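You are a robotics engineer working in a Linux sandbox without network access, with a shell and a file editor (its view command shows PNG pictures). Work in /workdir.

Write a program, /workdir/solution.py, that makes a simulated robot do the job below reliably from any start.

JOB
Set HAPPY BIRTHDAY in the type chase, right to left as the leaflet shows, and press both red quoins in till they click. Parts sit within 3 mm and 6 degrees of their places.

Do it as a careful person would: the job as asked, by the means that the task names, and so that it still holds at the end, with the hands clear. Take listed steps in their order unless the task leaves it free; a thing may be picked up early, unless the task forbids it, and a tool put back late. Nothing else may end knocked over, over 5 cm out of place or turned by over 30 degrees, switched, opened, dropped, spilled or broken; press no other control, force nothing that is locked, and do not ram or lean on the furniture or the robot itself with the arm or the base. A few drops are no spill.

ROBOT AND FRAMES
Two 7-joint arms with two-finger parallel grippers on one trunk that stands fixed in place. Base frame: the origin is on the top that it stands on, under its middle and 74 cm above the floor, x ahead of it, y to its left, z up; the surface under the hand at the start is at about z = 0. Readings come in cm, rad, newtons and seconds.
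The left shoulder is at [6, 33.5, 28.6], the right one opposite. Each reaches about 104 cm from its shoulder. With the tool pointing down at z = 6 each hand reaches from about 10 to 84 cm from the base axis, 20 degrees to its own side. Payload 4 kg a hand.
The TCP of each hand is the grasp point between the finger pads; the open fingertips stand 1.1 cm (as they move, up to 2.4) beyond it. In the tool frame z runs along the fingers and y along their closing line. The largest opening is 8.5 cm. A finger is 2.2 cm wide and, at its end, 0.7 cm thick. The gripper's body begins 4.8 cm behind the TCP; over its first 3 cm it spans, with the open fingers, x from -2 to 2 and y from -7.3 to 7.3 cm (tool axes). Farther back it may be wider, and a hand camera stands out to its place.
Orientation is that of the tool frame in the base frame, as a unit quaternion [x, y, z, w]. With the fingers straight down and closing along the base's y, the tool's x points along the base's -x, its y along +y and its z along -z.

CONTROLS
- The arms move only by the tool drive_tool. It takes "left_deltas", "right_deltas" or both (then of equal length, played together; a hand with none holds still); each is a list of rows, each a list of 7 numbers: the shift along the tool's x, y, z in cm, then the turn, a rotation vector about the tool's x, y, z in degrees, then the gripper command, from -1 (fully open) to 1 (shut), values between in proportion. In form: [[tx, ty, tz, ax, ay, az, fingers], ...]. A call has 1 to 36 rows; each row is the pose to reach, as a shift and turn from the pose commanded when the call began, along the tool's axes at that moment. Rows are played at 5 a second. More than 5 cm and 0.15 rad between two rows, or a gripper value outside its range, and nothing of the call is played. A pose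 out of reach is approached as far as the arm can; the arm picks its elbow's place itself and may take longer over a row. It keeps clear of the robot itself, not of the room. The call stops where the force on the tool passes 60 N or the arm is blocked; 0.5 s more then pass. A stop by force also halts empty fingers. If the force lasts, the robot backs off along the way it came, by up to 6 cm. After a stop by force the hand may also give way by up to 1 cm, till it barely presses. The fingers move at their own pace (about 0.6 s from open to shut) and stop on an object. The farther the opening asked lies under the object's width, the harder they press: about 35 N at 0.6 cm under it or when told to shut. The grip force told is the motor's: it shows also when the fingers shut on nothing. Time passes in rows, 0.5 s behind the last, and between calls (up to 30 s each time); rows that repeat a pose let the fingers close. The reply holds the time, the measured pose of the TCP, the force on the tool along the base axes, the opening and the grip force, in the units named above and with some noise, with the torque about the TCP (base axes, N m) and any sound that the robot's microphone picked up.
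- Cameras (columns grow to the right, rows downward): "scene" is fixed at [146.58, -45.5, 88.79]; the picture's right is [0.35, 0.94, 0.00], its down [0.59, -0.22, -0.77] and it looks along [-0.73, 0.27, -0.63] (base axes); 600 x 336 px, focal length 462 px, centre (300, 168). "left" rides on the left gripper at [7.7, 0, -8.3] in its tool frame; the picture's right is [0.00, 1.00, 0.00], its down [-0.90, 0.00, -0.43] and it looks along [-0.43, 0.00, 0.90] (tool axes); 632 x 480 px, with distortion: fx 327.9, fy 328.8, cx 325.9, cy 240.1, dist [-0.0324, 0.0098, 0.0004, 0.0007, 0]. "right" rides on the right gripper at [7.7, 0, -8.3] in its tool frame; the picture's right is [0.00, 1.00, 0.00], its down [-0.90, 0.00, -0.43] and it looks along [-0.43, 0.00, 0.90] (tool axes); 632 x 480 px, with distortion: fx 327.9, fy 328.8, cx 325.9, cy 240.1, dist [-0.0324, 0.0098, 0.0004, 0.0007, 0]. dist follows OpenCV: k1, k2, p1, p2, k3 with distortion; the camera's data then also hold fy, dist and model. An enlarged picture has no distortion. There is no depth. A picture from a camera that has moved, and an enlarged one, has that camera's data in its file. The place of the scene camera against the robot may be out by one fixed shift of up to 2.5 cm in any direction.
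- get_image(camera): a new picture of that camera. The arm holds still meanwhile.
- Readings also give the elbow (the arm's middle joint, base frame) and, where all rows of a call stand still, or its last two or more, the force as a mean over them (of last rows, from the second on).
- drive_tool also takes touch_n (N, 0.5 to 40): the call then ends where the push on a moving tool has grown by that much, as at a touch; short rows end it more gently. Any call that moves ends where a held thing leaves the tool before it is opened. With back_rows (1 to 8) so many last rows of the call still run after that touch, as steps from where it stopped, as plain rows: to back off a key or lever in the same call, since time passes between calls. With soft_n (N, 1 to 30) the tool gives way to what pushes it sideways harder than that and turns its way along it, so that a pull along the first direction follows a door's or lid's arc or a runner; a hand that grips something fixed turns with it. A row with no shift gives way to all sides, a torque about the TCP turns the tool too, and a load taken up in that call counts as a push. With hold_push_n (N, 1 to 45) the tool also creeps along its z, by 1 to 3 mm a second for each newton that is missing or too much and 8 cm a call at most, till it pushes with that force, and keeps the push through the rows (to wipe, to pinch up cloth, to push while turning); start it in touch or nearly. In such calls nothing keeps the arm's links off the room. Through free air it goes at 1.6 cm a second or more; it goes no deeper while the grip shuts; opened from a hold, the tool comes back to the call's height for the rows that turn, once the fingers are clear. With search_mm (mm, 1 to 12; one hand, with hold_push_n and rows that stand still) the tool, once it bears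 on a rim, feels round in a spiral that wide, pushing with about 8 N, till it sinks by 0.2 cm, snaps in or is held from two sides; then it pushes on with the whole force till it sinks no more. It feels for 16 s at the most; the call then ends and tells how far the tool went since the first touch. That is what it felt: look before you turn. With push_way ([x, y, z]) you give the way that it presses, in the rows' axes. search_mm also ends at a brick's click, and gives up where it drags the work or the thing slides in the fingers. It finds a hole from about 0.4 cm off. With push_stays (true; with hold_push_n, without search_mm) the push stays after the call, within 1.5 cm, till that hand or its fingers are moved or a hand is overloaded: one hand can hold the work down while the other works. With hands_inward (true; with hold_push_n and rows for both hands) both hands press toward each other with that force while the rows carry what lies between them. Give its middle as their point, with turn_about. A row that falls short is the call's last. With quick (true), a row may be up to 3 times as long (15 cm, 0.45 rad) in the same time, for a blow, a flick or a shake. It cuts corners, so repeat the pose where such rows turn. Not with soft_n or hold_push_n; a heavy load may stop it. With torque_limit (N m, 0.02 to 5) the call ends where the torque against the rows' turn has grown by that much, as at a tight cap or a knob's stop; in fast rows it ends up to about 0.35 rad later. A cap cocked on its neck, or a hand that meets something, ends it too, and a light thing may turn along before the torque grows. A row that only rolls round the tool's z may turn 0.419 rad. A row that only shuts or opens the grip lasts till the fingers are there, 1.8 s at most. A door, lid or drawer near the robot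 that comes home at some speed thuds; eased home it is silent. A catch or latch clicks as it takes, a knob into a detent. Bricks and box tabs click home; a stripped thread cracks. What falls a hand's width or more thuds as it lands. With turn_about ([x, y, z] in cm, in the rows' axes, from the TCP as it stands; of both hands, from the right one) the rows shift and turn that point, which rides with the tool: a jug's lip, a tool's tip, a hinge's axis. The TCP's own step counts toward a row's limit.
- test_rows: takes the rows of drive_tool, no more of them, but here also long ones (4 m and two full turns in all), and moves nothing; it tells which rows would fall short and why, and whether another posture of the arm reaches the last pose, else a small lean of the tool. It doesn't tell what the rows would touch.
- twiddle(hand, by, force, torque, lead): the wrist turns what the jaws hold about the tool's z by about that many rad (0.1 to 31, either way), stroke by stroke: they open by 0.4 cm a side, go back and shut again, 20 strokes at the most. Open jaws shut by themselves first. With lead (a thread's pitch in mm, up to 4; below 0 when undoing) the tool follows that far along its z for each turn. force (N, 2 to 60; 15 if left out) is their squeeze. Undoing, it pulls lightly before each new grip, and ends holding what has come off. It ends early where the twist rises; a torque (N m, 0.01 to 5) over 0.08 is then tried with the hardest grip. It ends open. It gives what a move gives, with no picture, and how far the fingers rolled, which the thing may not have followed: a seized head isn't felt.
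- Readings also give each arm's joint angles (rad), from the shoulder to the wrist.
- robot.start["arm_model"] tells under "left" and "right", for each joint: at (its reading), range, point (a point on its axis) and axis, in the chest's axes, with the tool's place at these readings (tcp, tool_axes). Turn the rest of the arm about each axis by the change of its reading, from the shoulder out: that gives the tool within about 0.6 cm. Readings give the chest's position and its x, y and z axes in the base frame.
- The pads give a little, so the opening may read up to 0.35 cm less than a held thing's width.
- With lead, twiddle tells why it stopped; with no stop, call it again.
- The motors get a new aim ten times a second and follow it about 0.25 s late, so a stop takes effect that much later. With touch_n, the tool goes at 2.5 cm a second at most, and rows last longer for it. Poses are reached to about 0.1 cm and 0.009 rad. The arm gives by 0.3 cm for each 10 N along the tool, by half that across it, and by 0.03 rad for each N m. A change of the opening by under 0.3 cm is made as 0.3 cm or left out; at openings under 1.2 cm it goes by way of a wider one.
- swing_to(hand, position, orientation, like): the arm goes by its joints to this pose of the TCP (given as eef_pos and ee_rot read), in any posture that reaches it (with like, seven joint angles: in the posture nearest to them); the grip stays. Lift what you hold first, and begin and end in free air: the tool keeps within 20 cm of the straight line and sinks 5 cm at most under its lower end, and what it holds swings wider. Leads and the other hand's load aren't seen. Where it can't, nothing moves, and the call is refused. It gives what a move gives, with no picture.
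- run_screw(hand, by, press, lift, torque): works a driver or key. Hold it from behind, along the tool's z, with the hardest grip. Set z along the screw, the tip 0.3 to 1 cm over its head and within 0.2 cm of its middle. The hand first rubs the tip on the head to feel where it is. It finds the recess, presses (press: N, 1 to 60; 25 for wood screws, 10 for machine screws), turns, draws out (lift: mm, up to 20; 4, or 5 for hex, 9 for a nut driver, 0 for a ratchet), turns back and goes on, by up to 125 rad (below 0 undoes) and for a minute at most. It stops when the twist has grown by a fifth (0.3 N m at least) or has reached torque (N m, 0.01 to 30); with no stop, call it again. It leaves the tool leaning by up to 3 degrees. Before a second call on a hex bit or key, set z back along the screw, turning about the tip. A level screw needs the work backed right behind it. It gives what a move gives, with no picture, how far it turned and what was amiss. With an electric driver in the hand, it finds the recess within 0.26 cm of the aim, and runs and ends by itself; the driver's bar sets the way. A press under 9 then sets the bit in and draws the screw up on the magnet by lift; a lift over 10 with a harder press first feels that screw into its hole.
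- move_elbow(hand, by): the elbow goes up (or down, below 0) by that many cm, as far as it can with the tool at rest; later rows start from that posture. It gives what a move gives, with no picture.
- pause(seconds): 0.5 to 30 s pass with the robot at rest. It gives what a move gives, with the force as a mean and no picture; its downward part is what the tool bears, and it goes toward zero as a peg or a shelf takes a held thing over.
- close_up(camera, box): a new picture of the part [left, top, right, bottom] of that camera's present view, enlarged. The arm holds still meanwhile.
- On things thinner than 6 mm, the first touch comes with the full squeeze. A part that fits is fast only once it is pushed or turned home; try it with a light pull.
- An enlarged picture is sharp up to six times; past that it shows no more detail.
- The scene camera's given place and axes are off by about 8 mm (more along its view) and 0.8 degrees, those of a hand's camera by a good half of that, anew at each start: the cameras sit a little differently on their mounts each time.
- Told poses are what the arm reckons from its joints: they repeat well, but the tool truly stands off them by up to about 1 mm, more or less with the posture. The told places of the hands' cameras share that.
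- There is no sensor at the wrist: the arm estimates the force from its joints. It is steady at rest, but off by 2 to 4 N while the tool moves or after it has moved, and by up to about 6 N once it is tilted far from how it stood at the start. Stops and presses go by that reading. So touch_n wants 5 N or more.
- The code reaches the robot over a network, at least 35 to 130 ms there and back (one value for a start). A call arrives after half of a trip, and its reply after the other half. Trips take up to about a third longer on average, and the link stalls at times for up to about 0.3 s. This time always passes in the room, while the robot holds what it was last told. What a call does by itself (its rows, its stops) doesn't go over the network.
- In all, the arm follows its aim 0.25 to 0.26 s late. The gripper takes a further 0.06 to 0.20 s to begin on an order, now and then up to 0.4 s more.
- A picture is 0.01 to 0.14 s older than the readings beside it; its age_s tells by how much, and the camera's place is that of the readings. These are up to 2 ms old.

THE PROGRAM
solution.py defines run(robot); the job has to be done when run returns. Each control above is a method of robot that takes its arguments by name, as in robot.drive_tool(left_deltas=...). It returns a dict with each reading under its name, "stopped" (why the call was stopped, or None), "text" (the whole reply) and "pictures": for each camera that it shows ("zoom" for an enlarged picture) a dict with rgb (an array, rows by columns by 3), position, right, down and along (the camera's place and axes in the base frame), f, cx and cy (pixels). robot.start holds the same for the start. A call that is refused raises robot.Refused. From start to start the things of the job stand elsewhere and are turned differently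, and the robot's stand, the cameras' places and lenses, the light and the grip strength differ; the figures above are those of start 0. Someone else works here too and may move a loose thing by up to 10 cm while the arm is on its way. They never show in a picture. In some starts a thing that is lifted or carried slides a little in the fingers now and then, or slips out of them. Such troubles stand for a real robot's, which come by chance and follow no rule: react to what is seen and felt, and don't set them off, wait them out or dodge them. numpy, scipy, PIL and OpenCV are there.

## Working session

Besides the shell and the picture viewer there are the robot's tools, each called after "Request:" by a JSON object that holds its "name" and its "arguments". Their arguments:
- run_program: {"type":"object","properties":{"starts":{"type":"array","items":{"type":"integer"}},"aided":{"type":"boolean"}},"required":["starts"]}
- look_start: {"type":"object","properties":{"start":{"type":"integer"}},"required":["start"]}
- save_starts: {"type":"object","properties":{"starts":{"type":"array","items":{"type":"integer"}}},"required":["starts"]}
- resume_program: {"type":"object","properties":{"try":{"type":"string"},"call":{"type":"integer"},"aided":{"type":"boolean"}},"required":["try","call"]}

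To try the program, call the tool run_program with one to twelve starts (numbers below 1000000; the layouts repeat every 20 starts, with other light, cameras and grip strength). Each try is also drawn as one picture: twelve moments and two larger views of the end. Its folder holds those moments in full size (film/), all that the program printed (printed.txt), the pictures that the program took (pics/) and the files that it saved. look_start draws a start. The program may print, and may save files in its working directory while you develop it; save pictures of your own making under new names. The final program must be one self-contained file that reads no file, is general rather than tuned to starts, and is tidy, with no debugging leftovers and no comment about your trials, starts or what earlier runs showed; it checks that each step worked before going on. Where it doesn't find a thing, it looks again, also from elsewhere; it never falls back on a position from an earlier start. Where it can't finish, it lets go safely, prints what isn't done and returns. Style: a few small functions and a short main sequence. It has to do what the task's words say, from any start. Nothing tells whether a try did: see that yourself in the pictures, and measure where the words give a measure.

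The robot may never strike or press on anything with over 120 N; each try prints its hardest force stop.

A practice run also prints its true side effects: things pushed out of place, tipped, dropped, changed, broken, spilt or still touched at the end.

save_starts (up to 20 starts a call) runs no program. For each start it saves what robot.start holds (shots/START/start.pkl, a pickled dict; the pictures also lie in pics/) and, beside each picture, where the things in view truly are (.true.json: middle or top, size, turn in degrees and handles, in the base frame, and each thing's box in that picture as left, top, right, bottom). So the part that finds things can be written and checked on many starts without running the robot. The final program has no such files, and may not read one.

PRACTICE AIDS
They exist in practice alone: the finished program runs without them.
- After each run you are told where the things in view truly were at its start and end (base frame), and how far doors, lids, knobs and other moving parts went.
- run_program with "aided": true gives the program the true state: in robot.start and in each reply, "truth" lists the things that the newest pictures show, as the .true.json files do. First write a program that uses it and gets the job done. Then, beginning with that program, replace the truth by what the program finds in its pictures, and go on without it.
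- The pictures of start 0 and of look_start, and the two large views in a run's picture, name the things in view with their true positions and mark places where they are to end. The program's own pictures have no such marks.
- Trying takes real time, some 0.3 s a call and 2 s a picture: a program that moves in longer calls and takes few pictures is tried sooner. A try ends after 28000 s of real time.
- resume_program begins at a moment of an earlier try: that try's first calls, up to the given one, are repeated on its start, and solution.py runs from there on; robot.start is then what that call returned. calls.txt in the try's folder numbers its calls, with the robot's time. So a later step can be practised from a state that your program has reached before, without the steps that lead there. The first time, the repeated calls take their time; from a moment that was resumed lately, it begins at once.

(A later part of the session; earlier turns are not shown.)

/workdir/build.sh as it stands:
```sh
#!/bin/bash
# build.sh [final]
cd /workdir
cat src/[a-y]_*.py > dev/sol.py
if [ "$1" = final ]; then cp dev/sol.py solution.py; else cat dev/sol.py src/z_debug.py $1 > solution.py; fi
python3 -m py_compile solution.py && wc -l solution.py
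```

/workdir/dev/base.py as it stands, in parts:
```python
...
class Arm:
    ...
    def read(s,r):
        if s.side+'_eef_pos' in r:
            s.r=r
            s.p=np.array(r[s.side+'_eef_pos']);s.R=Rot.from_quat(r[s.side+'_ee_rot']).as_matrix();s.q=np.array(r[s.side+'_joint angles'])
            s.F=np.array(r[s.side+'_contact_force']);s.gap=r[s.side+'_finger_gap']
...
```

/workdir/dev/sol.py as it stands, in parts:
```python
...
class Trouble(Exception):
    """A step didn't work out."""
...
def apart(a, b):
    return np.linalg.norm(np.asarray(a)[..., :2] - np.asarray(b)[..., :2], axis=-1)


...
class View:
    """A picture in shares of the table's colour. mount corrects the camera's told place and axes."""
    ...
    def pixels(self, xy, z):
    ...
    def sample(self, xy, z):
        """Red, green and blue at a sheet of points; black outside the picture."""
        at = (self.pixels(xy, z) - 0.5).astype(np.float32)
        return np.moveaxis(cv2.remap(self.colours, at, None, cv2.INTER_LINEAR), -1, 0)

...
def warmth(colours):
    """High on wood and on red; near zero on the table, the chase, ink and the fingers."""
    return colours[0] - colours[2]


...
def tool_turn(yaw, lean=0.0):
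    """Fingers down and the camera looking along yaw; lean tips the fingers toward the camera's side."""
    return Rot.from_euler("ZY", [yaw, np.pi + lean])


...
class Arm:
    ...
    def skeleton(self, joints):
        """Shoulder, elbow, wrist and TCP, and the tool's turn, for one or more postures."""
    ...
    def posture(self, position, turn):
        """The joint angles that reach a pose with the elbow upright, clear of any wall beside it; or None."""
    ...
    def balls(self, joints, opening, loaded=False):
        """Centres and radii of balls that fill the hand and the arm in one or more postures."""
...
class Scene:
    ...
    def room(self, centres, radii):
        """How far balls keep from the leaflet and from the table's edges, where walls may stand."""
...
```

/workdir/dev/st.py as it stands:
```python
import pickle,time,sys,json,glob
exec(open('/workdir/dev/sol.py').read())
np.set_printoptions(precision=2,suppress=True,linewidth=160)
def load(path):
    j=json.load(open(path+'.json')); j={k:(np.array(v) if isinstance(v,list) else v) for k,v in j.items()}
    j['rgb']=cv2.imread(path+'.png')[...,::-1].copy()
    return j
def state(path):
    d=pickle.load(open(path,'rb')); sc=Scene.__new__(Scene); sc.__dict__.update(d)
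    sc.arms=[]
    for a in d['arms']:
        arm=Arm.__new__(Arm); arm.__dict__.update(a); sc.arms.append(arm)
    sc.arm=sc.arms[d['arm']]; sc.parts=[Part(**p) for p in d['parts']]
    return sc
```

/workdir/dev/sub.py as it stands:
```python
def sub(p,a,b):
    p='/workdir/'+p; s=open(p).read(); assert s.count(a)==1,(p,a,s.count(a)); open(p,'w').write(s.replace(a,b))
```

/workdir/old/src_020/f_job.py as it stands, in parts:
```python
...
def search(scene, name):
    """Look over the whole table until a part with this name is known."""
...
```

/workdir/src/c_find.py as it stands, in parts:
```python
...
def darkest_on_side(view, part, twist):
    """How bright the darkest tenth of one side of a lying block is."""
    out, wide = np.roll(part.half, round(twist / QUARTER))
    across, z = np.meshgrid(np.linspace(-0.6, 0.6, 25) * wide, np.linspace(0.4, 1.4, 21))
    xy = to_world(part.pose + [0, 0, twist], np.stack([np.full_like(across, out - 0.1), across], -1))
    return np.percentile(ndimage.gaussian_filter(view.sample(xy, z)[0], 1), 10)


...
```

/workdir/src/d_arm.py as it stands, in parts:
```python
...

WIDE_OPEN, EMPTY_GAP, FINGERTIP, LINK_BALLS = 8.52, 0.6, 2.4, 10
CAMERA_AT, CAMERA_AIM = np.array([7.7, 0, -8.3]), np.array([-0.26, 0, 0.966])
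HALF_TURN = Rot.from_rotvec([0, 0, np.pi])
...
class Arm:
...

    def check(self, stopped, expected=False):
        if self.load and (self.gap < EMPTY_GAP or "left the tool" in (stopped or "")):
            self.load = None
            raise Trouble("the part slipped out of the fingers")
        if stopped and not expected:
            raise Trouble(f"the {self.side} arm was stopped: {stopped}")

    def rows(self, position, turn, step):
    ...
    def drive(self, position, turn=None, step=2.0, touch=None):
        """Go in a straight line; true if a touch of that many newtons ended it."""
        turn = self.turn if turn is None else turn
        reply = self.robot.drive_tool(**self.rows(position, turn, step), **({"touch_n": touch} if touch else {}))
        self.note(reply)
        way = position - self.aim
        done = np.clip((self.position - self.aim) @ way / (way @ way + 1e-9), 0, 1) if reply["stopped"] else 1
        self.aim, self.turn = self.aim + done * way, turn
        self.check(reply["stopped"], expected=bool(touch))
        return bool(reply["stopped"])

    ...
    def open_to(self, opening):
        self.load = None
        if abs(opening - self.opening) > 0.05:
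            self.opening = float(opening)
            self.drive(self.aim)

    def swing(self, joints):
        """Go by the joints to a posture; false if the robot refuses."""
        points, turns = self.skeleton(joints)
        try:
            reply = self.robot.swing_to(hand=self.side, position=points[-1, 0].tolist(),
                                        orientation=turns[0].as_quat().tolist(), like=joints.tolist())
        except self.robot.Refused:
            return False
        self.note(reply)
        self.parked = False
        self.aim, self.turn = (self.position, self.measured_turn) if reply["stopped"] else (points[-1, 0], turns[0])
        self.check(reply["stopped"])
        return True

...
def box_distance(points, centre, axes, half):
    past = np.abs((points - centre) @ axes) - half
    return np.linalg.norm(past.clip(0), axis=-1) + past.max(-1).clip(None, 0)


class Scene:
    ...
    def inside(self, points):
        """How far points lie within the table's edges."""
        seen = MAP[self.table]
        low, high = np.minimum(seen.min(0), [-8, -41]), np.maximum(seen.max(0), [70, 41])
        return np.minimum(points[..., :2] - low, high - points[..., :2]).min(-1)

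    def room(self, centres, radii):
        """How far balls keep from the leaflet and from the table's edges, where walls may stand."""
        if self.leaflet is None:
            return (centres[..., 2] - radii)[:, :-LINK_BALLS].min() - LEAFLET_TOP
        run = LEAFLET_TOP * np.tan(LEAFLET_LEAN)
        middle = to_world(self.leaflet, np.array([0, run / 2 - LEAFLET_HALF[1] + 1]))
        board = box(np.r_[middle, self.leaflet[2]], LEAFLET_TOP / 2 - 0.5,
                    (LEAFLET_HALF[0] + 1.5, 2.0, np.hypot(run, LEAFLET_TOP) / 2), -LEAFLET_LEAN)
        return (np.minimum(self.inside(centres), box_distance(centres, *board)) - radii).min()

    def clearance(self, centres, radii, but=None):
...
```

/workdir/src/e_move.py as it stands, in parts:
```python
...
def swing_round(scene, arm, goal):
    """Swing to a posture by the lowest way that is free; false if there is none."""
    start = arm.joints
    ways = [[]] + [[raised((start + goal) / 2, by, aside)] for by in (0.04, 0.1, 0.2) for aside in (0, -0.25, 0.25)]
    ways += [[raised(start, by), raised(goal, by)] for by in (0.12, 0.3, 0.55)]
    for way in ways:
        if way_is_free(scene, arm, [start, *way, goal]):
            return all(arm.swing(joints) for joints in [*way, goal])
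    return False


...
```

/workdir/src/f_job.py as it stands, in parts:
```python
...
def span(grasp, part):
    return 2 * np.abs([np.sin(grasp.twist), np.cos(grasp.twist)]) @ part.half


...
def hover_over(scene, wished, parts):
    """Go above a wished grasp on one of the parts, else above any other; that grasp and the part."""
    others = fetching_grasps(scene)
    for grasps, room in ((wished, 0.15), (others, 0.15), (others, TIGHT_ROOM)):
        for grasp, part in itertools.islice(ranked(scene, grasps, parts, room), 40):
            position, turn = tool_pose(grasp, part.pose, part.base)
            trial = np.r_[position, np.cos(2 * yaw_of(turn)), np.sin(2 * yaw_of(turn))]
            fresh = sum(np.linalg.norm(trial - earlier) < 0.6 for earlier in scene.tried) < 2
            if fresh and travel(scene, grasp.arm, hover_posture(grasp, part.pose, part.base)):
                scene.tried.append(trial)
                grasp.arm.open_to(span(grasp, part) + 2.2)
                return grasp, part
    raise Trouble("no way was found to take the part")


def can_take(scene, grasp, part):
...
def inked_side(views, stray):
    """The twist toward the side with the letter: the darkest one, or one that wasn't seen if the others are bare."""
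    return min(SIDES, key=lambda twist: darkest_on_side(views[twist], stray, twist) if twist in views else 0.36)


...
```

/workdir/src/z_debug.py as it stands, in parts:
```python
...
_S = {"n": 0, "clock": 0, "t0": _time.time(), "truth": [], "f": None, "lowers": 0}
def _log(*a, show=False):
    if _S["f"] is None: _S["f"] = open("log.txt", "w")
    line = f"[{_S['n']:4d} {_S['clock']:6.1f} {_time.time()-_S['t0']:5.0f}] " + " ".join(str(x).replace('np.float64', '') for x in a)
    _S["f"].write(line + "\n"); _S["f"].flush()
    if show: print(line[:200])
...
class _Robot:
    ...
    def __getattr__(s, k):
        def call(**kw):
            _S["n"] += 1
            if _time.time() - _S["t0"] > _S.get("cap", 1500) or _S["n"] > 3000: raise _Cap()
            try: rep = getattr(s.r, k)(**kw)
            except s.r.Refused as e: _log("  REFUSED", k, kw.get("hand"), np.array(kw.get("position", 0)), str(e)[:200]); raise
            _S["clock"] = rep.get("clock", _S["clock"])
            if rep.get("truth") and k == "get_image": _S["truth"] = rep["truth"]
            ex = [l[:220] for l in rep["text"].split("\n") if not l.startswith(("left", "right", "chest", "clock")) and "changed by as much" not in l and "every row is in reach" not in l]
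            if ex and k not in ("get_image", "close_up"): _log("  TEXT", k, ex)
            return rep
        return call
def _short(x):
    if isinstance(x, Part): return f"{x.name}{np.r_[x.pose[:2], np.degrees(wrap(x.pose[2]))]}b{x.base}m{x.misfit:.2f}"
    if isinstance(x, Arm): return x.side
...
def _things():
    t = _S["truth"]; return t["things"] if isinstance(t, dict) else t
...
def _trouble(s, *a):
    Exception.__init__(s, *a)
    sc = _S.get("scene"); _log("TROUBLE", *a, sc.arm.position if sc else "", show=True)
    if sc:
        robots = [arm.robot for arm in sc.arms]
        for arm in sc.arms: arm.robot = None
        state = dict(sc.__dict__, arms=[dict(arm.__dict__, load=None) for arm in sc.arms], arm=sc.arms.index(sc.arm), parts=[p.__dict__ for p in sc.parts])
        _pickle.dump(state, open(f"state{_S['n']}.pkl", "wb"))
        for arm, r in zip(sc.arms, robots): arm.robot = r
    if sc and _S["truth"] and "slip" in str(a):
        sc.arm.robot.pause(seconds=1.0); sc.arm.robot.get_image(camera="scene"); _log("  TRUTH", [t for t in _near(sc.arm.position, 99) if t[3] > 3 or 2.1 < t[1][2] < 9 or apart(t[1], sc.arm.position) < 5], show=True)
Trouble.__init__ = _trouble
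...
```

```bash
cd /workdir && for r in 024_start119 024_start102; do dev/lg $r | grep "< survey" | cut -c1-140; python3 - <<EOF
import re,numpy as np
for l in open('runs/$r/log.txt'):
    m=re.search(r'(swing|drive).* F \[([^\]]*)\]',l)
    if m:
        F=np.array(m[2].split(),float)
        if np.hypot(*F[:2])>7.5 and 't6' not in l or 'TEXT' in l: print(l.strip()[:200])
EOF
done; grep TEXT runs/024_start119/log.txt | cut -c1-170 | grep -v "touch\|snap" | head -30
```

```text
[  10   11.3     8] < survey None chase [54.5   6.    3.14] leaflet [ 59.5  -25.     3.14] table [ -8.5 -43.5] [118.  43.] [28.17 -2.31] [33
[ 428  615.4   450]     drive l [59.77  3.15  4.08] at [ 0.01 -0.04  1.07] F [-7.3  3.4 18.3] gap 0.0
[1351 2138.1  1528]     drive r [62.56  8.82  4.15] at [ 0.07 -0.02  1.18] F [-5.2 -5.8 15.3] gap 0.0
[1352 2138.8  1529]     drive r [62.56  8.82  3.95] at [ 0.07 -0.02  1.38] F [-6.6 -6.6 17.8] gap 0.0
[1353 2139.6  1530]     drive r [62.56  8.82  3.75] at [ 0.08 -0.02  1.58] F [-7.3 -7.4 20.5] gap 0.0
[1354 2140.3  1530]     drive r [62.56  8.82  3.55] at [ 0.08 -0.02  1.77] F [-8.4 -8.1 22.9] gap 0.0
[1355 2141.1  1531]     drive r [62.56  8.82  3.35] at [ 0.08 -0.02  1.97] F [-9.5 -9.1 25.7] gap 0.0
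[1356 2141.9  1532]     drive r [62.56  8.82  3.15] at [ 0.08 -0.02  2.16] F [-10.5  -9.8  28.1] gap 0.0
[1357 2142.6  1533]     drive r [62.56  8.82  2.95] at [ 0.08 -0.02  2.36] F [-11.8 -11.   30.5] gap 0.0
[1358 2143.4  1534]     drive r [62.56  8.82  2.75] at [ 0.09 -0.02  2.56] F [-12.8 -11.4  32.9] gap 0.0
[1359 2144.1  1535]     drive r [62.56  8.82  2.55] at [ 0.07 -0.05  2.67] F [-12.9 -12.9  34.8] gap 0.0
[  10   12.4     9] < survey None chase [55.  -5.5  0. ] leaflet [63.   25.   -0.21] table [ -8. -43.] [118.  42.] [31.89 -9.76] [40.89 -6.7
[ 425  607.6   437]     drive r [49.75 -3.24  3.97] at [0.05 0.03 1.29] F [-7.2 -6.1 25.9] gap 0.0
[  90  131.8    88]   TEXT swing_to ['stopped (left hand): the held thing left the tool; the commanded pose is now the measured one']
[ 299  439.0   307]   TEXT drive_tool ['stopped in row 4 (left hand): the held thing left the tool; the commanded pose is now the measured one']
[ 735 1067.7   780]   TEXT swing_to ['heard: thud', 'stopped (left hand): the held thing left the tool; the commanded pose is now the measured one']
[ 788 1153.1   840]   TEXT drive_tool ['stopped in row 3 (left hand): the held thing left the tool; the commanded pose is now the measured one']
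[ 945 1432.4  1030]   TEXT swing_to ['heard: thud', 'stopped (left hand): the held thing left the tool; the commanded pose is now the measured one']
[1076 1732.7  1229]   TEXT drive_tool ['the right upper arm leant on something, up to 5 N']
[1077 1734.3  1230]   TEXT drive_tool ['the right upper arm leant on something, up to 37 N', 'hardest press of base, trunk or arm so far: 37 N']
[1078 1735.6  1231]   TEXT drive_tool ['the right upper arm leant on something, up to 39 N', 'hardest press of base, trunk or arm so far: 37 N']
[1079 1736.8  1232]   TEXT drive_tool ['hardest press of base, trunk or arm so far: 37 N']
[1080 1740.0  1236]   TEXT swing_to ['hardest press of base, trunk or arm so far: 37 N']
[1081 1748.5  1244]   TEXT swing_to ['hardest press of base, trunk or arm so far: 37 N']
[1082 1750.2  1246]   TEXT swing_to ['hardest press of base, trunk or arm so far: 37 N']
[1083 1751.0  1246]   TEXT drive_tool ['hardest press of base, trunk or arm so far: 37 N']
[1084 1753.8  1249]   TEXT drive_tool ['hardest press of base, trunk or arm so far: 37 N']
[1085 1754.9  1249]   TEXT drive_tool ['hardest press of base, trunk or arm so far: 37 N']
[1086 1756.1  1250]   TEXT drive_tool ['hardest press of base, trunk or arm so far: 37 N']
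[1087 1760.0  1252]   TEXT swing_to ['hardest press of base, trunk or arm so far: 37 N']
[1088 1763.3  1254]   TEXT swing_to ['hardest press of base, trunk or arm so far: 37 N']
[1089 1764.5  1255]   TEXT drive_tool ['hardest press of base, trunk or arm so far: 37 N']
[1092 1773.5  1260]   TEXT swing_to ['hardest press of base, trunk or arm so far: 37 N']
[1093 1783.5  1265]   TEXT swing_to ['hardest press of base, trunk or arm so far: 37 N']
[1095 1793.7  1270]   TEXT swing_to ['hardest press of base, trunk or arm so far: 37 N']
[1096 1799.3  1273]   TEXT swing_to ['hardest press of base, trunk or arm so far: 37 N']
[1098 1803.7  1275]   TEXT swing_to ['hardest press of base, trunk or arm so far: 37 N']
[1100 1814.1  1281]   TEXT swing_to ['hardest press of base, trunk or arm so far: 37 N']
[1102 1818.6  1283]   TEXT swing_to ['hardest press of base, trunk or arm so far: 37 N']
[1103 1819.8  1284]   TEXT drive_tool ['hardest press of base, trunk or arm so far: 37 N']
[1104 1820.7  1284]   TEXT drive_tool ['hardest press of base, trunk or arm so far: 37 N']
[1105 1821.7  1285]   TEXT drive_tool ['hardest press of base, trunk or arm so far: 37 N']
[1106 1823.5  1286]   TEXT drive_tool ['hardest press of base, trunk or arm so far: 37 N']
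```

View /workdir/runs/024_start119/film.png

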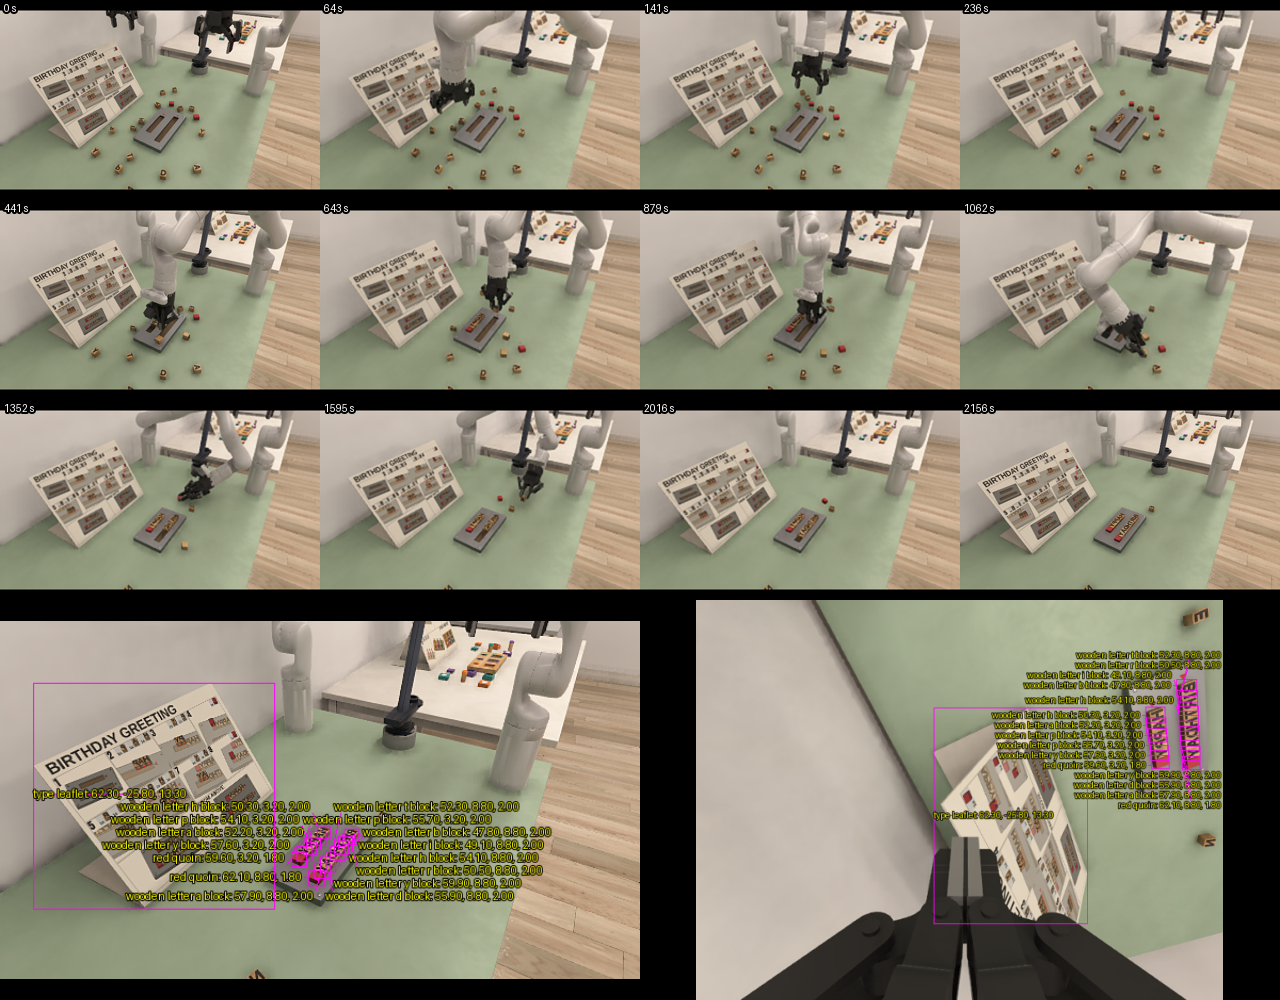

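```bash
cd /workdir && dev/lg 024_start119 all | awk '{n=substr($0,2,4)+0} n>=1066 && n<=1083' | grep -v "hardest press of base, trunk or arm so far: 37 N'\]$" | cut -c1-230; grep -l "leant" runs/*/log.txt; grep -h "leant" runs/*/log.txt | cut -c1-150 | head -20
```

```text
[1066 1720.3  1218]     swing r [82.96  3.96 14.35] err [-0.02 -0.02  0.01] q [ 0.41  1.1  -0.03  0.73 -0.06  0.72  0.13] gap 3.37 F [2.  0.9 2.1]
[1067 1721.6  1219]     drive r [82.96  3.96 14.35] at [-0.05  0.01  0.  ] F [1.5 0.2 1.1] gap 8.51  
[1069 1721.6  1220] < read_block T[93.25  9.1  44.66]b0.0m1.00 
[1069 1721.6  1221] < look_down None[93.37  9.16 45.  ]b0.0m1.00 None[ 98.42 -24.56   0.  ]b0.0m1.00[2.8 2.8] None[93.37  9.16 45.  ]b0.0m1.00[2.55 2.66] TRUE [('y block', [93.1, 9.0, 1.0], 44.0, 90)]
[1069 1721.6  1221] > seek 
[1069 1721.6  1221] > aim_camera  [ 98.42 -24.56   0.  ] 26
[1069 1721.6  1221] < look_down None None[ 98.42 -24.56   0.  ]b0.0m1.00[2.8 2.8] None[93.37  9.16 45.  ]b0.0m1.00[2.55 2.66] TRUE []
[1069 1721.6  1221] > seek 
[1069 1721.6  1221] > aim_camera  [93.37  9.16  0.79] 26
[1070 1723.7  1222]     swing r [84.48  4.02 14.35] err [ 0.05 -0.02  0.02] q [ 0.41  1.15 -0.02  0.61 -0.05  0.78  0.14] gap 8.51 F [2. 1. 0.]
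[1072 1723.7  1223] < read_block T[93.29  9.11 44.54]b0.0m1.00 
[1072 1723.7  1223] < look_down None[93.38  9.11 45.  ]b0.0m1.00 None[ 98.42 -24.56   0.  ]b0.0m1.00[2.8 2.8] None[93.38  9.11 45.  ]b0.0m1.00[2.49 2.55] TRUE [('y block', [93.1, 9.0, 1.0], 44.0, 90)]
[1072 1723.7  1223] > pick_up_stray  None[93.38  9.11 45.  ]b0.0m1.00
[1072 1723.7  1223] > aim_camera  [93.38  9.11  0.79] 22
[1072 1723.7  1223] > aim_camera  [93.38  9.11  0.79] 22
[1072 1723.7  1223] > aim_camera  [93.38  9.11  0.79] 22
[1072 1723.7  1223] > aim_camera  [93.38  9.11  0.79] 22
[1072 1723.7  1223] > aim_camera  [93.38  9.11  0.79] 22
[1072 1723.7  1223] > aim_camera  [93.38  9.11  0.79] 22
[1072 1723.7  1223] > aim_camera  [93.38  9.11  0.79] 22
[1072 1723.7  1223] > aim_camera  [93.38  9.11  0.79] 22
[1073 1729.8  1227]     swing r [92.6   8.33  7.07] err [-0.04 -0.06 -0.01] q [ 0.3   1.46 -0.06  0.47 -1.03  0.45  1.29] gap 8.51 F [ 3.3  2.  -0.9]
[1074 1730.8  1228]     drive r [92.6   8.33  7.07] at [-0.04 -0.06 -0.02] F [ 3.3  1.8 -0.6] gap 4.72  
[1074 1730.8  1228] < hover_over (G(right tw180 ln60 sh0.00 pl1.2 fetch) None[93.38  9.11 45.  ]b-0.25m1.00) 
[1074 1730.8  1228] > take  G(right tw180 ln60 sh0.00 pl1.2 fetch) None[93.38  9.11 45.  ]b-0.25m1.00
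[1075 1731.8  1228]     drive r [92.6   8.33  7.07] at [-0.04 -0.06 -0.02] F [ 3.3  1.9 -0.6] gap 3.73  
[1076 1732.7  1229]   TEXT drive_tool ['the right upper arm leant on something, up to 5 N']
[1076 1732.7  1229]     drive r [92.6   8.33  4.27] at [ 0.04 -0.02  0.18] F [1.3 2.6 0.6] gap 3.73  
[1077 1734.3  1230]     drive r [92.6   8.33  2.27] at [0.35 0.17 1.34] F [1.6 2.1 0.5] gap 3.73  t7
[1078 1735.6  1231]     drive r [92.6   8.33  2.27] at [ 0.05 -0.02  0.14] F [1.6 3.  2.1] gap 2.39  
[1079 1736.8  1232]     drive r [92.6   8.33  7.07] at [-0.01 -0.02  0.03] F [ 1.6  1.9 -0.5] gap 2.39  
[1079 1736.8  1232] > put_down 
[1080 1740.0  1236]     swing r [94.61  8.89 36.23] err [-0.13  0.11 -0.33] q [ 0.32  1.16  0.01  0.46 -1.06  0.47  1.26] gap 2.39 F [ 2.   3.7 -0.2]
[1081 1748.5  1244]     swing r [32.1  17.63 23.39] err [-0.02 -0.03  0.01] q [ 1.34  0.63 -0.01  2.38 -0.53 -1.19 -0.09] gap 2.39 F [3.8 2.  0.4]
[1082 1750.2  1246]     swing r [31.22 13.72  7.32] err [ 0.04 -0.05 -0.03] q [ 1.34  0.93 -0.01  2.38 -0.53 -1.2  -0.09] gap 2.39 F [1.5 2.5 0.6]
[1083 1751.0  1246]     drive r [31.22 13.72  5.52] at [-0.05 -0.01 -0.02] F [3.8 3.  0.8] gap 2.39  
runs/024_start119/log.txt
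[1076 1732.7  1229]   TEXT drive_tool ['the right upper arm leant on something, up to 5 N']
[1077 1734.3  1230]   TEXT drive_tool ['the right upper arm leant on something, up to 37 N', 'hardest press of base, trunk or arm so far: 37 N']
[1078 1735.6  1231]   TEXT drive_tool ['the right upper arm leant on something, up to 39 N', 'hardest press of base, trunk or arm so far: 37 N']
```

```bash
cd /workdir && ls runs/024_start119/state*; cat > dev/t10.py <<'EOF'
exec(open('/workdir/dev/st.py').read())
sc=state('runs/024_start119/state945.pkl')
arm=sc.arms[0]
print(sc.leaflet)
for z in (7.07,4.27,3.6,2.27):
    j=arm.posture(np.array([92.6,8.33,z]),tool_turn(np.radians(45+180),np.radians(60)))
    j2=arm.posture(np.array([92.6,8.33,z]),tool_turn(np.radians(45),np.radians(60)))
    j=j if j is not None else j2
    c,r=arm.balls(j,3.7)
    print(z,j,arm.skeleton(j)[0][1],[round(float(sc.room(c[:,[k]],r[[k]])+r[k]),1) for k in range(-10,0)])
EOF
python3 dev/t10.py; python3 - <<'EOF'
import pickle,numpy as np
d=pickle.load(open('/workdir/shots/19/start.pkl','rb')); print(np.array(d['arm_model']['right']['point']).round(1)); print(d['right_elbow'], d['right_joint angles'])
EOF
```

```text
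runs/024_start119/state1237.pkl
runs/024_start119/state206.pkl
runs/024_start119/state299.pkl
runs/024_start119/state374.pkl
runs/024_start119/state463.pkl
runs/024_start119/state52.pkl
runs/024_start119/state684.pkl
runs/024_start119/state735.pkl
runs/024_start119/state788.pkl
runs/024_start119/state833.pkl
runs/024_start119/state90.pkl
runs/024_start119/state945.pkl
[ 59.5  -25.     3.14]
7.07 [ 0.32  1.45  0.    0.47 -1.1   0.45  1.3 ] [[ 45.67 -19.88  33.49]] [13.1, 15.6, 9.0, 7.9, 10.5, 10.9, 11.6, 12.2, 12.9, 13.5]
4.27 [ 0.32  1.51  0.    0.44 -1.13  0.44  1.34] [[ 45.87 -19.82  31.23]] [13.1, 15.3, 8.3, 6.7, 9.3, 9.9, 10.5, 11.1, 11.7, 12.3]
3.6 [ 0.32  1.52  0.    0.43 -1.14  0.44  1.34] [[ 45.9  -19.81  30.64]] [13.1, 15.3, 8.2, 6.5, 9.0, 9.6, 10.2, 10.8, 11.4, 12.0]
2.27 [ 0.32  1.55  0.    0.4  -1.14  0.44  1.35] [[ 45.94 -19.79  29.42]] [13.1, 15.2, 7.9, 6.0, 8.5, 9.1, 9.6, 10.2, 10.8, 11.4]
[[  6.  -33.  -12.8]
 [  5.9 -33.5   0. ]
 [ 12.  -35.8  20. ]
 [ 18.1 -36.9  40.1]
 [ 33.6 -25.2  32.7]
 [ 41.7 -19.5  28.8]
 [ 41.6 -19.5  12.1]]
[18.11, -36.9, 68.69] [-0.258, 0.316, -0.808, 1.73, 0.244, 1.199, 2.527]
```

```bash
cd /workdir && ls runs/024_start119/film; dev/lg 024_start119 all | awk '{t=$3+0} t>1050 && t<1070' | grep "swing\|drive" | cut -c1-200
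```

```text
00_0s.png
01_64s.png
02_141s.png
03_236s.png
04_441s.png
05_643s.png
06_879s.png
07_1062s.png
08_1352s.png
09_1595s.png
10_2016s.png
11_2156s.png
[ 724 1053.3   771]     swing l [58.43 18.19 13.52] err [ 0.   -0.04  0.01] q [ 0.45  0.57 -0.02  1.79  0.67  0.58  1.74] gap 8.48 F [-1.2  0.4 -1.3]
[ 726 1057.5   773]     swing l [63.48 16.16 13.52] err [-0.01  0.02 -0.04] q [0.43 1.14 0.01 0.58 0.29 1.75 0.74] gap 8.48 F [-2.   0.3 -0.5]
[ 728 1058.6   774]     swing l [62.54 18.37  7.53] err [-0.01 -0.04  0.04] q [0.44 1.19 0.03 0.7  0.32 1.65 0.7 ] gap 8.48 F [-3.4 -3.3 -1.1]
[ 729 1059.8   775]     drive l [62.54 18.37  7.53] at [-0.02 -0.   -0.03] F [-3.7 -3.3 -1. ] gap 4.75  
[ 730 1060.7   775]     drive l [62.54 18.37  7.53] at [-0.03 -0.   -0.03] F [-3.7 -3.3 -1. ] gap 3.76  
[ 731 1061.7   776]     drive l [62.54 18.37  4.73] at [0.   0.02 0.  ] F [-3.9 -2.  -1.3] gap 3.76  
[ 732 1063.4   777]     drive l [62.54 18.37  2.73] at [ 0.03 -0.   -0.01] F [-2.8 -1.5 -0.1] gap 3.76  t7
[ 733 1064.6   777]     drive l [62.54 18.37  2.73] at [ 0.02 -0.   -0.06] F [-2.7 -1.3 -0.3] gap 2.39  
[ 734 1065.7   778]     drive l [62.54 18.37  7.53] at [ 0.02 -0.01  0.03] F [-2.7 -2.3 -1. ] gap 2.39  
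[ 735 1067.7   780]   TEXT swing_to ['heard: thud', 'stopped (left hand): the held thing left the tool; the commanded pose is now the measured one']
[ 737 1069.3   781]     swing l [65.88 16.93 25.67] err [0. 0. 0.] q [0.44 0.89 0.02 0.69 0.33 1.66 0.71] gap 0.0 F [-2.7  0.2 -1.5]
```

```bash
cd /workdir && cat > dev/t10.py <<'EOF'
exec(open('/workdir/dev/st.py').read())
sc=state('runs/024_start119/state945.pkl')
p=load('runs/024_start119/pics/000_scene'); im=cv2.imread('runs/024_start119/film/07_1062s.png'); k=im.shape[1]/600; print(im.shape)
v=View(p,np.zeros(6)); arm=sc.arms[1]
j=arm.posture(np.array([62.54,18.37,4.4]),arm.skeleton(np.array([0.44,1.19,0.03,0.7,0.32,1.65,0.7]))[1][0])
c,r=arm.balls(j,3.7); S=2/k; im=cv2.resize(im,None,fx=S,fy=S,interpolation=cv2.INTER_CUBIC)
for q,rad in zip(c[0],r):
    if rad<1: continue
    u=v.pixels(q[:2],q[2])*2; d=(q-v.eye)@v.axes[:,2]
    cv2.circle(im,tuple(np.int32(u)),int(rad*p['f']/d*2),(0,0,255),1)
cv2.imwrite('view/a.png',im)
EOF
python3 dev/t10.py
```

```text
(400, 640, 3)
```

View /workdir/view/a.png

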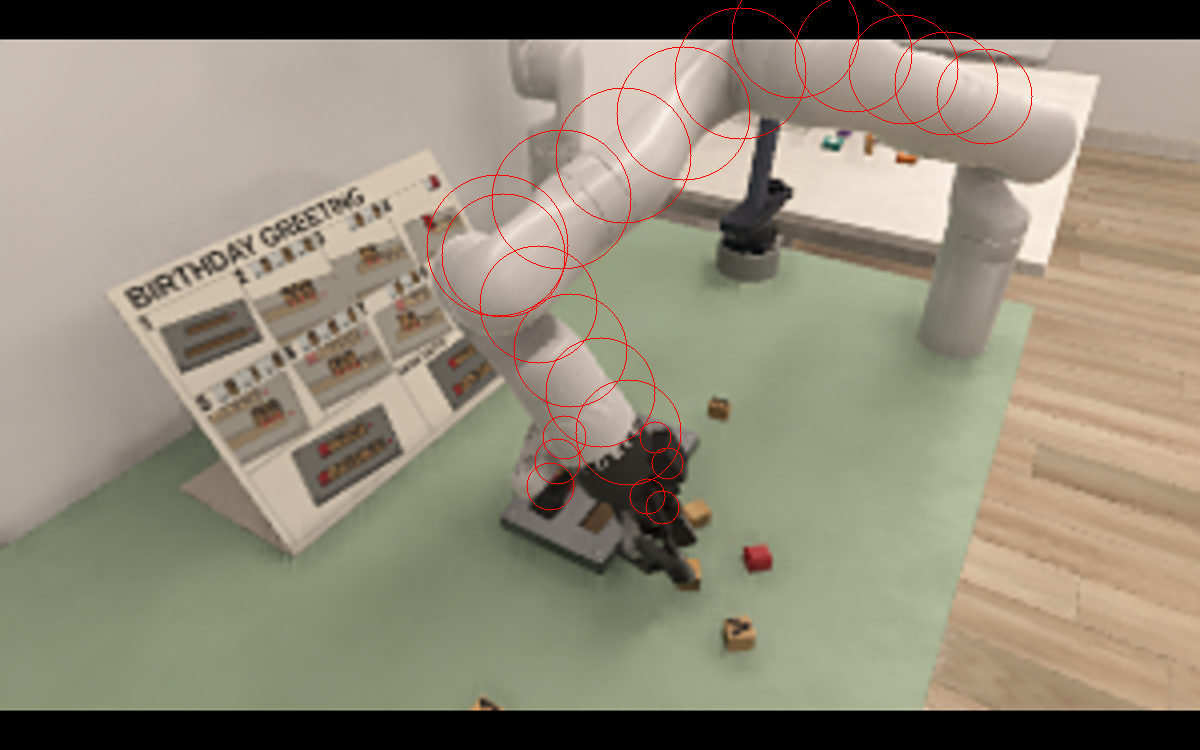

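```bash
cd /workdir && python3 - <<'EOF'
exec(open('dev/sub.py').read())
sub('src/d_arm.py','''        return (np.minimum(self.inside(centres), box_distance(centres, *board)) - radii).min()
''','''        from_board = box_distance(centres, *board)
        from_board[..., -LINK_BALLS:] -= LINK_BULGES
        return (np.minimum(self.inside(centres), from_board) - radii).min()
''')
sub('src/d_arm.py','''WIDE_OPEN, EMPTY_GAP, FINGERTIP, LINK_BALLS = 8.52, 0.6, 2.4, 10
''','''WIDE_OPEN, EMPTY_GAP, FINGERTIP = 8.52, 0.6, 2.4
LINK_BALLS, LINK_BULGES = 10, np.repeat([2.5, 1.0], 5)
''')
sub('src/d_arm.py','''    def check(self, stopped, expected=False):
        if self.load and (self.gap < EMPTY_GAP or "left the tool" in (stopped or "")):
            self.load = None
            raise Trouble("the part slipped out of the fingers")
        if stopped and not expected:
            raise Trouble(f"the {self.side} arm was stopped: {stopped}")
''','''    def check(self, reply, touch=None):
        if self.load and (self.gap < EMPTY_GAP or "left the tool" in reply["text"]):
            self.load = None
            raise Trouble("the part slipped out of the fingers")
        if "leant on" in reply["text"] or reply["stopped"] and not touch:
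            raise Trouble(f"the {self.side} arm met something")
''')
sub('src/d_arm.py','self.check(reply["stopped"], expected=bool(touch))','self.check(reply, touch)')
sub('src/d_arm.py','self.check(reply["stopped"])','self.check(reply)')
sub('src/e_move.py','for by in (0.12, 0.3, 0.55)]','for by in (0.06, 0.12, 0.2, 0.3, 0.42, 0.55)]')
sub('src/f_job.py','''                grasp.arm.open_to(span(grasp, part) + 2.2)
                return grasp, part
''','''                grasp.arm.open_to(span(grasp, part) + 2.2)
                return grasp, part
    for part in parts:
        part.name = None
''')
sub('src/z_debug.py','''            if rep.get("truth") and k == "get_image": _S["truth"] = rep["truth"]
''','''            if rep.get("truth") and k == "get_image":
                _S["truth"] = rep["truth"]
                for t in _things():
                    if "leaf" in t["name"] or " e block" in t["name"] or " n block" in t["name"] or "chase" in t["name"]:
                        old = _S.setdefault(t["name"], t["centre"])
                        if apart(old, t["centre"]) > 0.15: _log("MOVED", t["name"], old, t["centre"], show=True); _S[t["name"]] = t["centre"]
''')
sub('src/z_debug.py','''if not l.startswith(("left", "right", "chest", "clock"))''','''if not l.startswith(("left", "right", "chest", "clock", "hardest"))''')
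sub('src/z_debug.py','''if t[3] > 3 or 2.1 < t[1][2] < 9 or apart(t[1], sc.arm.position) < 5], show=True)''','''if t[3] > 3 or 2.1 < t[1][2] < 9 or apart(t[1], sc.arm.position) < 5])''')
sub('src/z_debug.py','''sc.arm.position if sc else "", show=True)''','''sc.arm.position if sc else "", show="purpose" not in str(a))''')
EOF
./build.sh dev/drop.py; grep -h "darkest_on_side\|pick_up_stray\|ATTITUDE" runs/024_*/log.txt | cut -c18-150 | grep -A4 "pick_up_stray.*b0.0" | grep -v "^--" | head -150
```

```text
1362 solution.py
5] > pick_up_stray  None[80.54 -4.71 14.93]b0.0m1.00
4] > pick_up_stray  None[ 62.08 -20.61  53.13]b0.0m1.00
6] ATTITUDE 3 [0. 0. 1.] [('red quoin', [62.3, -20.6, 1.0], 143.0, 0)]
7] > pick_up_stray  None[ 35.19 -14.65  80.54]b0.0m1.00
8] ATTITUDE 4 [-0.99  0.15 -0.  ] [('red quoin', [35.4, -14.6, 1.2], -100.0, 90)]
2] > pick_up_stray  None[ 66.31 -29.42  59.04]b0.0m1.00
3] > pick_up_stray  None[31.11 -5.5  14.04]b0.0m1.00
5] ATTITUDE 4 [0. 0. 1.] [('red quoin', [31.2, -5.4, 1.0], -76.0, 0)]
0] > pick_up_stray  None[47.2  -4.15 77.47]b1.8m1.00
2] > pick_up_stray  None[ 54.69 -17.94  56.31]b0.0m1.00
0] < darkest_on_side 0.34154913 tw 0 2r-b 0.47 r-b 0.13 ratio 0.56
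0] < darkest_on_side 0.4810547 tw 90 2r-b 0.67 r-b 0.19 ratio 0.79
0] < darkest_on_side 0.21333553 tw 180 2r-b 0.25 r-b 0.04 ratio 0.31
0] < darkest_on_side 0.77221763 tw 270 2r-b 1.08 r-b 0.31 ratio 0.77
7] > pick_up_stray  None[ 39.35 -15.45  59.04]b0.0m1.00
9] ATTITUDE 4 [0. 0. 1.] [('red quoin', [39.5, -15.5, 1.0], 149.0, 0)]
2] > pick_up_stray  None[39.36 -0.6  77.47]b0.0m1.00
3] < darkest_on_side 0.5125492 tw 0 2r-b 0.76 r-b 0.25 ratio 0.37
3] < darkest_on_side 0.46804836 tw 90 2r-b 0.67 r-b 0.20 ratio 0.34
3] < darkest_on_side 0.6534079 tw 180 2r-b 0.95 r-b 0.29 ratio 0.52
3] < darkest_on_side 0.38868958 tw 270 2r-b 0.58 r-b 0.19 ratio 0.29
8] > pick_up_stray  None[ 60.23 -14.61   6.71]b0.0m1.00
5] > pick_up_stray  None[ 59.27 -17.93  74.05]b0.0m1.00
9] < darkest_on_side 0.39011303 tw 0 2r-b 0.57 r-b 0.18 ratio 0.71
9] < darkest_on_side 0.43588248 tw 90 2r-b 0.64 r-b 0.20 ratio 0.68
9] < darkest_on_side 0.7830698 tw 180 2r-b 1.10 r-b 0.32 ratio 0.81
9] < darkest_on_side 0.23573059 tw 270 2r-b 0.31 r-b 0.07 ratio 0.28
5] > pick_up_stray  None[ 35.58 -10.91  75.96]b0.0m1.00
7] ATTITUDE 4 [0. 0. 1.] [('red quoin', [35.7, -10.9, 1.0], -105.0, 0)]
7] > pick_up_stray  None[ 31.8   -8.41 -89.94]b1.8m1.00
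0] > pick_up_stray  None[ 29.01 -11.24  51.34]b1.8m1.00
1] > pick_up_stray  None[ 26.17  -0.32 -89.84]b1.8m1.00
4] > pick_up_stray  None[ 46.86 -37.91  38.66]b0.0m1.00
4] < darkest_on_side 0.21228315 tw 0 2r-b 0.25 r-b 0.03 ratio 0.48
4] < darkest_on_side 0.47659892 tw 90 2r-b 0.70 r-b 0.22 ratio 0.74
4] < darkest_on_side 0.7625501 tw 180 2r-b 1.10 r-b 0.33 ratio 0.74
4] < darkest_on_side 0.5933129 tw 270 2r-b 0.82 r-b 0.23 ratio 0.73
0] > pick_up_stray  None[14.54 12.   68.2 ]b0.0m1.00
3] ATTITUDE 3 [-0.92  0.39  0.  ] [('red quoin', [14.6, 11.8, 1.2], -112.0, 90)]
7] > pick_up_stray  None[ 46.32 -37.08  45.  ]b0.0m1.00
9] ATTITUDE 4 [0. 0. 1.] [('red quoin', [46.2, -37.3, 1.0], -135.0, 0)]
8] > pick_up_stray  None[33.41  8.71 36.87]b0.0m1.00
6] > pick_up_stray  None[ 54.63 -35.43  36.87]b0.0m1.00
6] < darkest_on_side 0.38836512 tw 90 2r-b 0.54 r-b 0.16 ratio 0.64
6] < darkest_on_side 0.6655183 tw 180 2r-b 0.97 r-b 0.30 ratio 0.72
6] < darkest_on_side 0.26054156 tw 270 2r-b 0.31 r-b 0.05 ratio 0.44
5] > pick_up_stray  None[17.61 -8.51 86.99]b0.0m1.00
9] < darkest_on_side 0.5002846 tw 0 2r-b 0.70 r-b 0.20 ratio 0.81
9] < darkest_on_side 0.6909897 tw 90 2r-b 1.01 r-b 0.32 ratio 0.70
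9] < darkest_on_side 0.8507205 tw 180 2r-b 1.17 r-b 0.32 ratio 0.79
9] < darkest_on_side 0.18600334 tw 270 2r-b 0.22 r-b 0.03 ratio 0.48
1] > pick_up_stray  None[14.48 11.94 66.8 ]b0.0m1.00
3] ATTITUDE 3 [0. 0. 1.] [('red quoin', [14.5, 11.8, 1.0], -113.0, 0)]
8] > pick_up_stray  None[ 50.28   3.19 179.91]b1.8m1.00
5] > pick_up_stray  None[44.02  2.91 59.04]b1.8m1.00
4] > pick_up_stray  None[32.06  4.58 59.04]b0.0m1.00
2] < darkest_on_side 0.49267504 tw 0 2r-b 0.70 r-b 0.21 ratio 0.62
2] < darkest_on_side 0.23214516 tw 90 2r-b 0.31 r-b 0.07 ratio 0.33
2] < darkest_on_side 0.5516824 tw 180 2r-b 0.76 r-b 0.21 ratio 0.68
2] < darkest_on_side 0.47951117 tw 270 2r-b 0.71 r-b 0.22 ratio 0.46
6] > pick_up_stray  None[54.28 16.99 90.  ]b0.0m1.00
2] < darkest_on_side 0.24553964 tw 0 2r-b 0.30 r-b 0.05 ratio 0.47
2] < darkest_on_side 0.5316688 tw 90 2r-b 0.78 r-b 0.25 ratio 0.63
2] < darkest_on_side 0.27324423 tw 180 2r-b 0.38 r-b 0.11 ratio 0.66
2] < darkest_on_side 0.45449108 tw 270 2r-b 0.66 r-b 0.20 ratio 0.74
1] > pick_up_stray  None[47.83 14.12 50.19]b0.0m1.00
0] > pick_up_stray  None[32.08  2.04 51.34]b0.0m1.00
8] < darkest_on_side 0.41673267 tw 0 2r-b 0.59 r-b 0.17 ratio 0.41
8] < darkest_on_side 0.24216278 tw 90 2r-b 0.31 r-b 0.07 ratio 0.19
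8] < darkest_on_side 0.516978 tw 180 2r-b 0.76 r-b 0.25 ratio 0.38
8] < darkest_on_side 0.716688 tw 270 2r-b 1.04 r-b 0.32 ratio 0.51
9] > pick_up_stray  None[61.96 19.7  23.2 ]b0.0m1.00
4] < darkest_on_side 0.47285637 tw 180 2r-b 0.68 r-b 0.21 ratio 0.71
4] < darkest_on_side 0.17952716 tw 270 2r-b 0.22 r-b 0.03 ratio 0.50
4] > pick_up_stray  None[54.61 16.86 57.53]b0.0m1.00
7] < darkest_on_side 0.51912034 tw 0 2r-b 0.73 r-b 0.21 ratio 0.64
7] < darkest_on_side 0.6718325 tw 90 2r-b 0.96 r-b 0.29 ratio 0.78
7] < darkest_on_side 0.113100596 tw 180 2r-b 0.16 r-b 0.03 ratio 0.33
7] < darkest_on_side 0.31343707 tw 270 2r-b 0.46 r-b 0.15 ratio 0.59
1] > pick_up_stray  None[56.8  24.46 42.88]b0.0m1.00
6] ATTITUDE 2 [ 0.  0. -1.] []
0] > pick_up_stray  None[32.87  8.09 42.71]b0.0m1.00
9] ATTITUDE 4 [0.73 0.69 0.  ] [('red quoin', [33.0, 8.0, 1.0], 43.0, 90)]
0] > pick_up_stray  None[32.96  3.41 40.6 ]b0.0m1.00
3] ATTITUDE 4 [0. 0. 1.] [('red quoin', [32.9, 3.4, 1.0], -49.0, 0)]
6] > pick_up_stray  None[59.03 18.68 21.8 ]b0.0m1.00
4] < darkest_on_side 0.36907226 tw 0 2r-b 0.48 r-b 0.11 ratio 0.57
4] < darkest_on_side 0.68020296 tw 90 2r-b 0.95 r-b 0.27 ratio 0.69
4] < darkest_on_side 0.61231333 tw 180 2r-b 0.86 r-b 0.25 ratio 0.77
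4] < darkest_on_side 0.15086187 tw 270 2r-b 0.20 r-b 0.03 ratio 0.36
7] > pick_up_stray  None[78.13  2.52 54.46]b0.0m1.00
5] < darkest_on_side 0.81383437 tw 90 2r-b 1.15 r-b 0.34 ratio 0.89
5] < darkest_on_side 0.4415991 tw 180 2r-b 0.52 r-b 0.09 ratio 0.63
5] > pick_up_stray  None[32.41 14.42 90.  ]b0.0m1.00
9] < darkest_on_side 0.6374717 tw 0 2r-b 0.86 r-b 0.22 ratio 0.75
9] < darkest_on_side 0.75174606 tw 90 2r-b 1.08 r-b 0.32 ratio 0.84
9] < darkest_on_side 0.5557978 tw 180 2r-b 0.78 r-b 0.23 ratio 0.83
9] < darkest_on_side 0.55156577 tw 270 2r-b 0.78 r-b 0.23 ratio 0.83
3] > pick_up_stray  None[30.86 14.46 90.  ]b0.0m1.00
0] < darkest_on_side 0.55022746 tw 0 2r-b 0.77 r-b 0.22 ratio 0.66
0] < darkest_on_side 0.5718805 tw 90 2r-b 0.80 r-b 0.23 ratio 0.68
0] < darkest_on_side 0.50529695 tw 180 2r-b 0.72 r-b 0.21 ratio 0.73
0] < darkest_on_side 0.17717917 tw 270 2r-b 0.22 r-b 0.04 ratio 0.49
3] > pick_up_stray  None[93.38  9.11 45.  ]b0.0m1.00
6] > pick_up_stray  None[32.   14.38 45.  ]b0.0m1.00
1] < darkest_on_side 0.39908445 tw 0 2r-b 0.52 r-b 0.08 ratio 0.62
1] < darkest_on_side 0.73797816 tw 90 2r-b 1.04 r-b 0.30 ratio 0.77
1] < darkest_on_side 0.22003551 tw 180 2r-b 0.27 r-b 0.05 ratio 0.35
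1] < darkest_on_side 0.43654492 tw 270 2r-b 0.64 r-b 0.21 ratio 0.69
0] > pick_up_stray  None[32.08  4.42 90.  ]b0.0m1.00
2] ATTITUDE 4 [ 0.  0. -1.] [('red quoin', [32.0, 4.5, 1.0], 0.0, 180)]
3] > pick_up_stray  None[33.49  6.35 66.8 ]b0.0m1.00
1] ATTITUDE 4 [ 0.91 -0.41  0.  ] [('red quoin', [33.4, 6.4, 1.0], 157.0, 90)]
9] > pick_up_stray  None[33.29  1.38 66.8 ]b0.0m1.00
2] ATTITUDE 4 [0. 0. 1.] [('red quoin', [33.3, 1.4, 1.0], 157.0, 0)]
```

```bash
cd /workdir && python3 - <<'EOF'
exec(open('dev/sub.py').read())
sub('src/c_find.py','''    """How bright the darkest tenth of one side of a lying block is."""''','''    """How bright and warm the darkest tenth of one side of a lying block is."""''')
sub('src/c_find.py','''    return np.percentile(ndimage.gaussian_filter(view.sample(xy, z)[0], 1), 10)
''','''    colours = ndimage.gaussian_filter(view.sample(xy, z), (0, 1, 1))
    return np.percentile(colours[0] + warmth(colours), 10)
''')
sub('src/f_job.py','if twist in views else 0.36)','if twist in views else 0.4)')
EOF
./build.sh
```

```text
1338 solution.py
```

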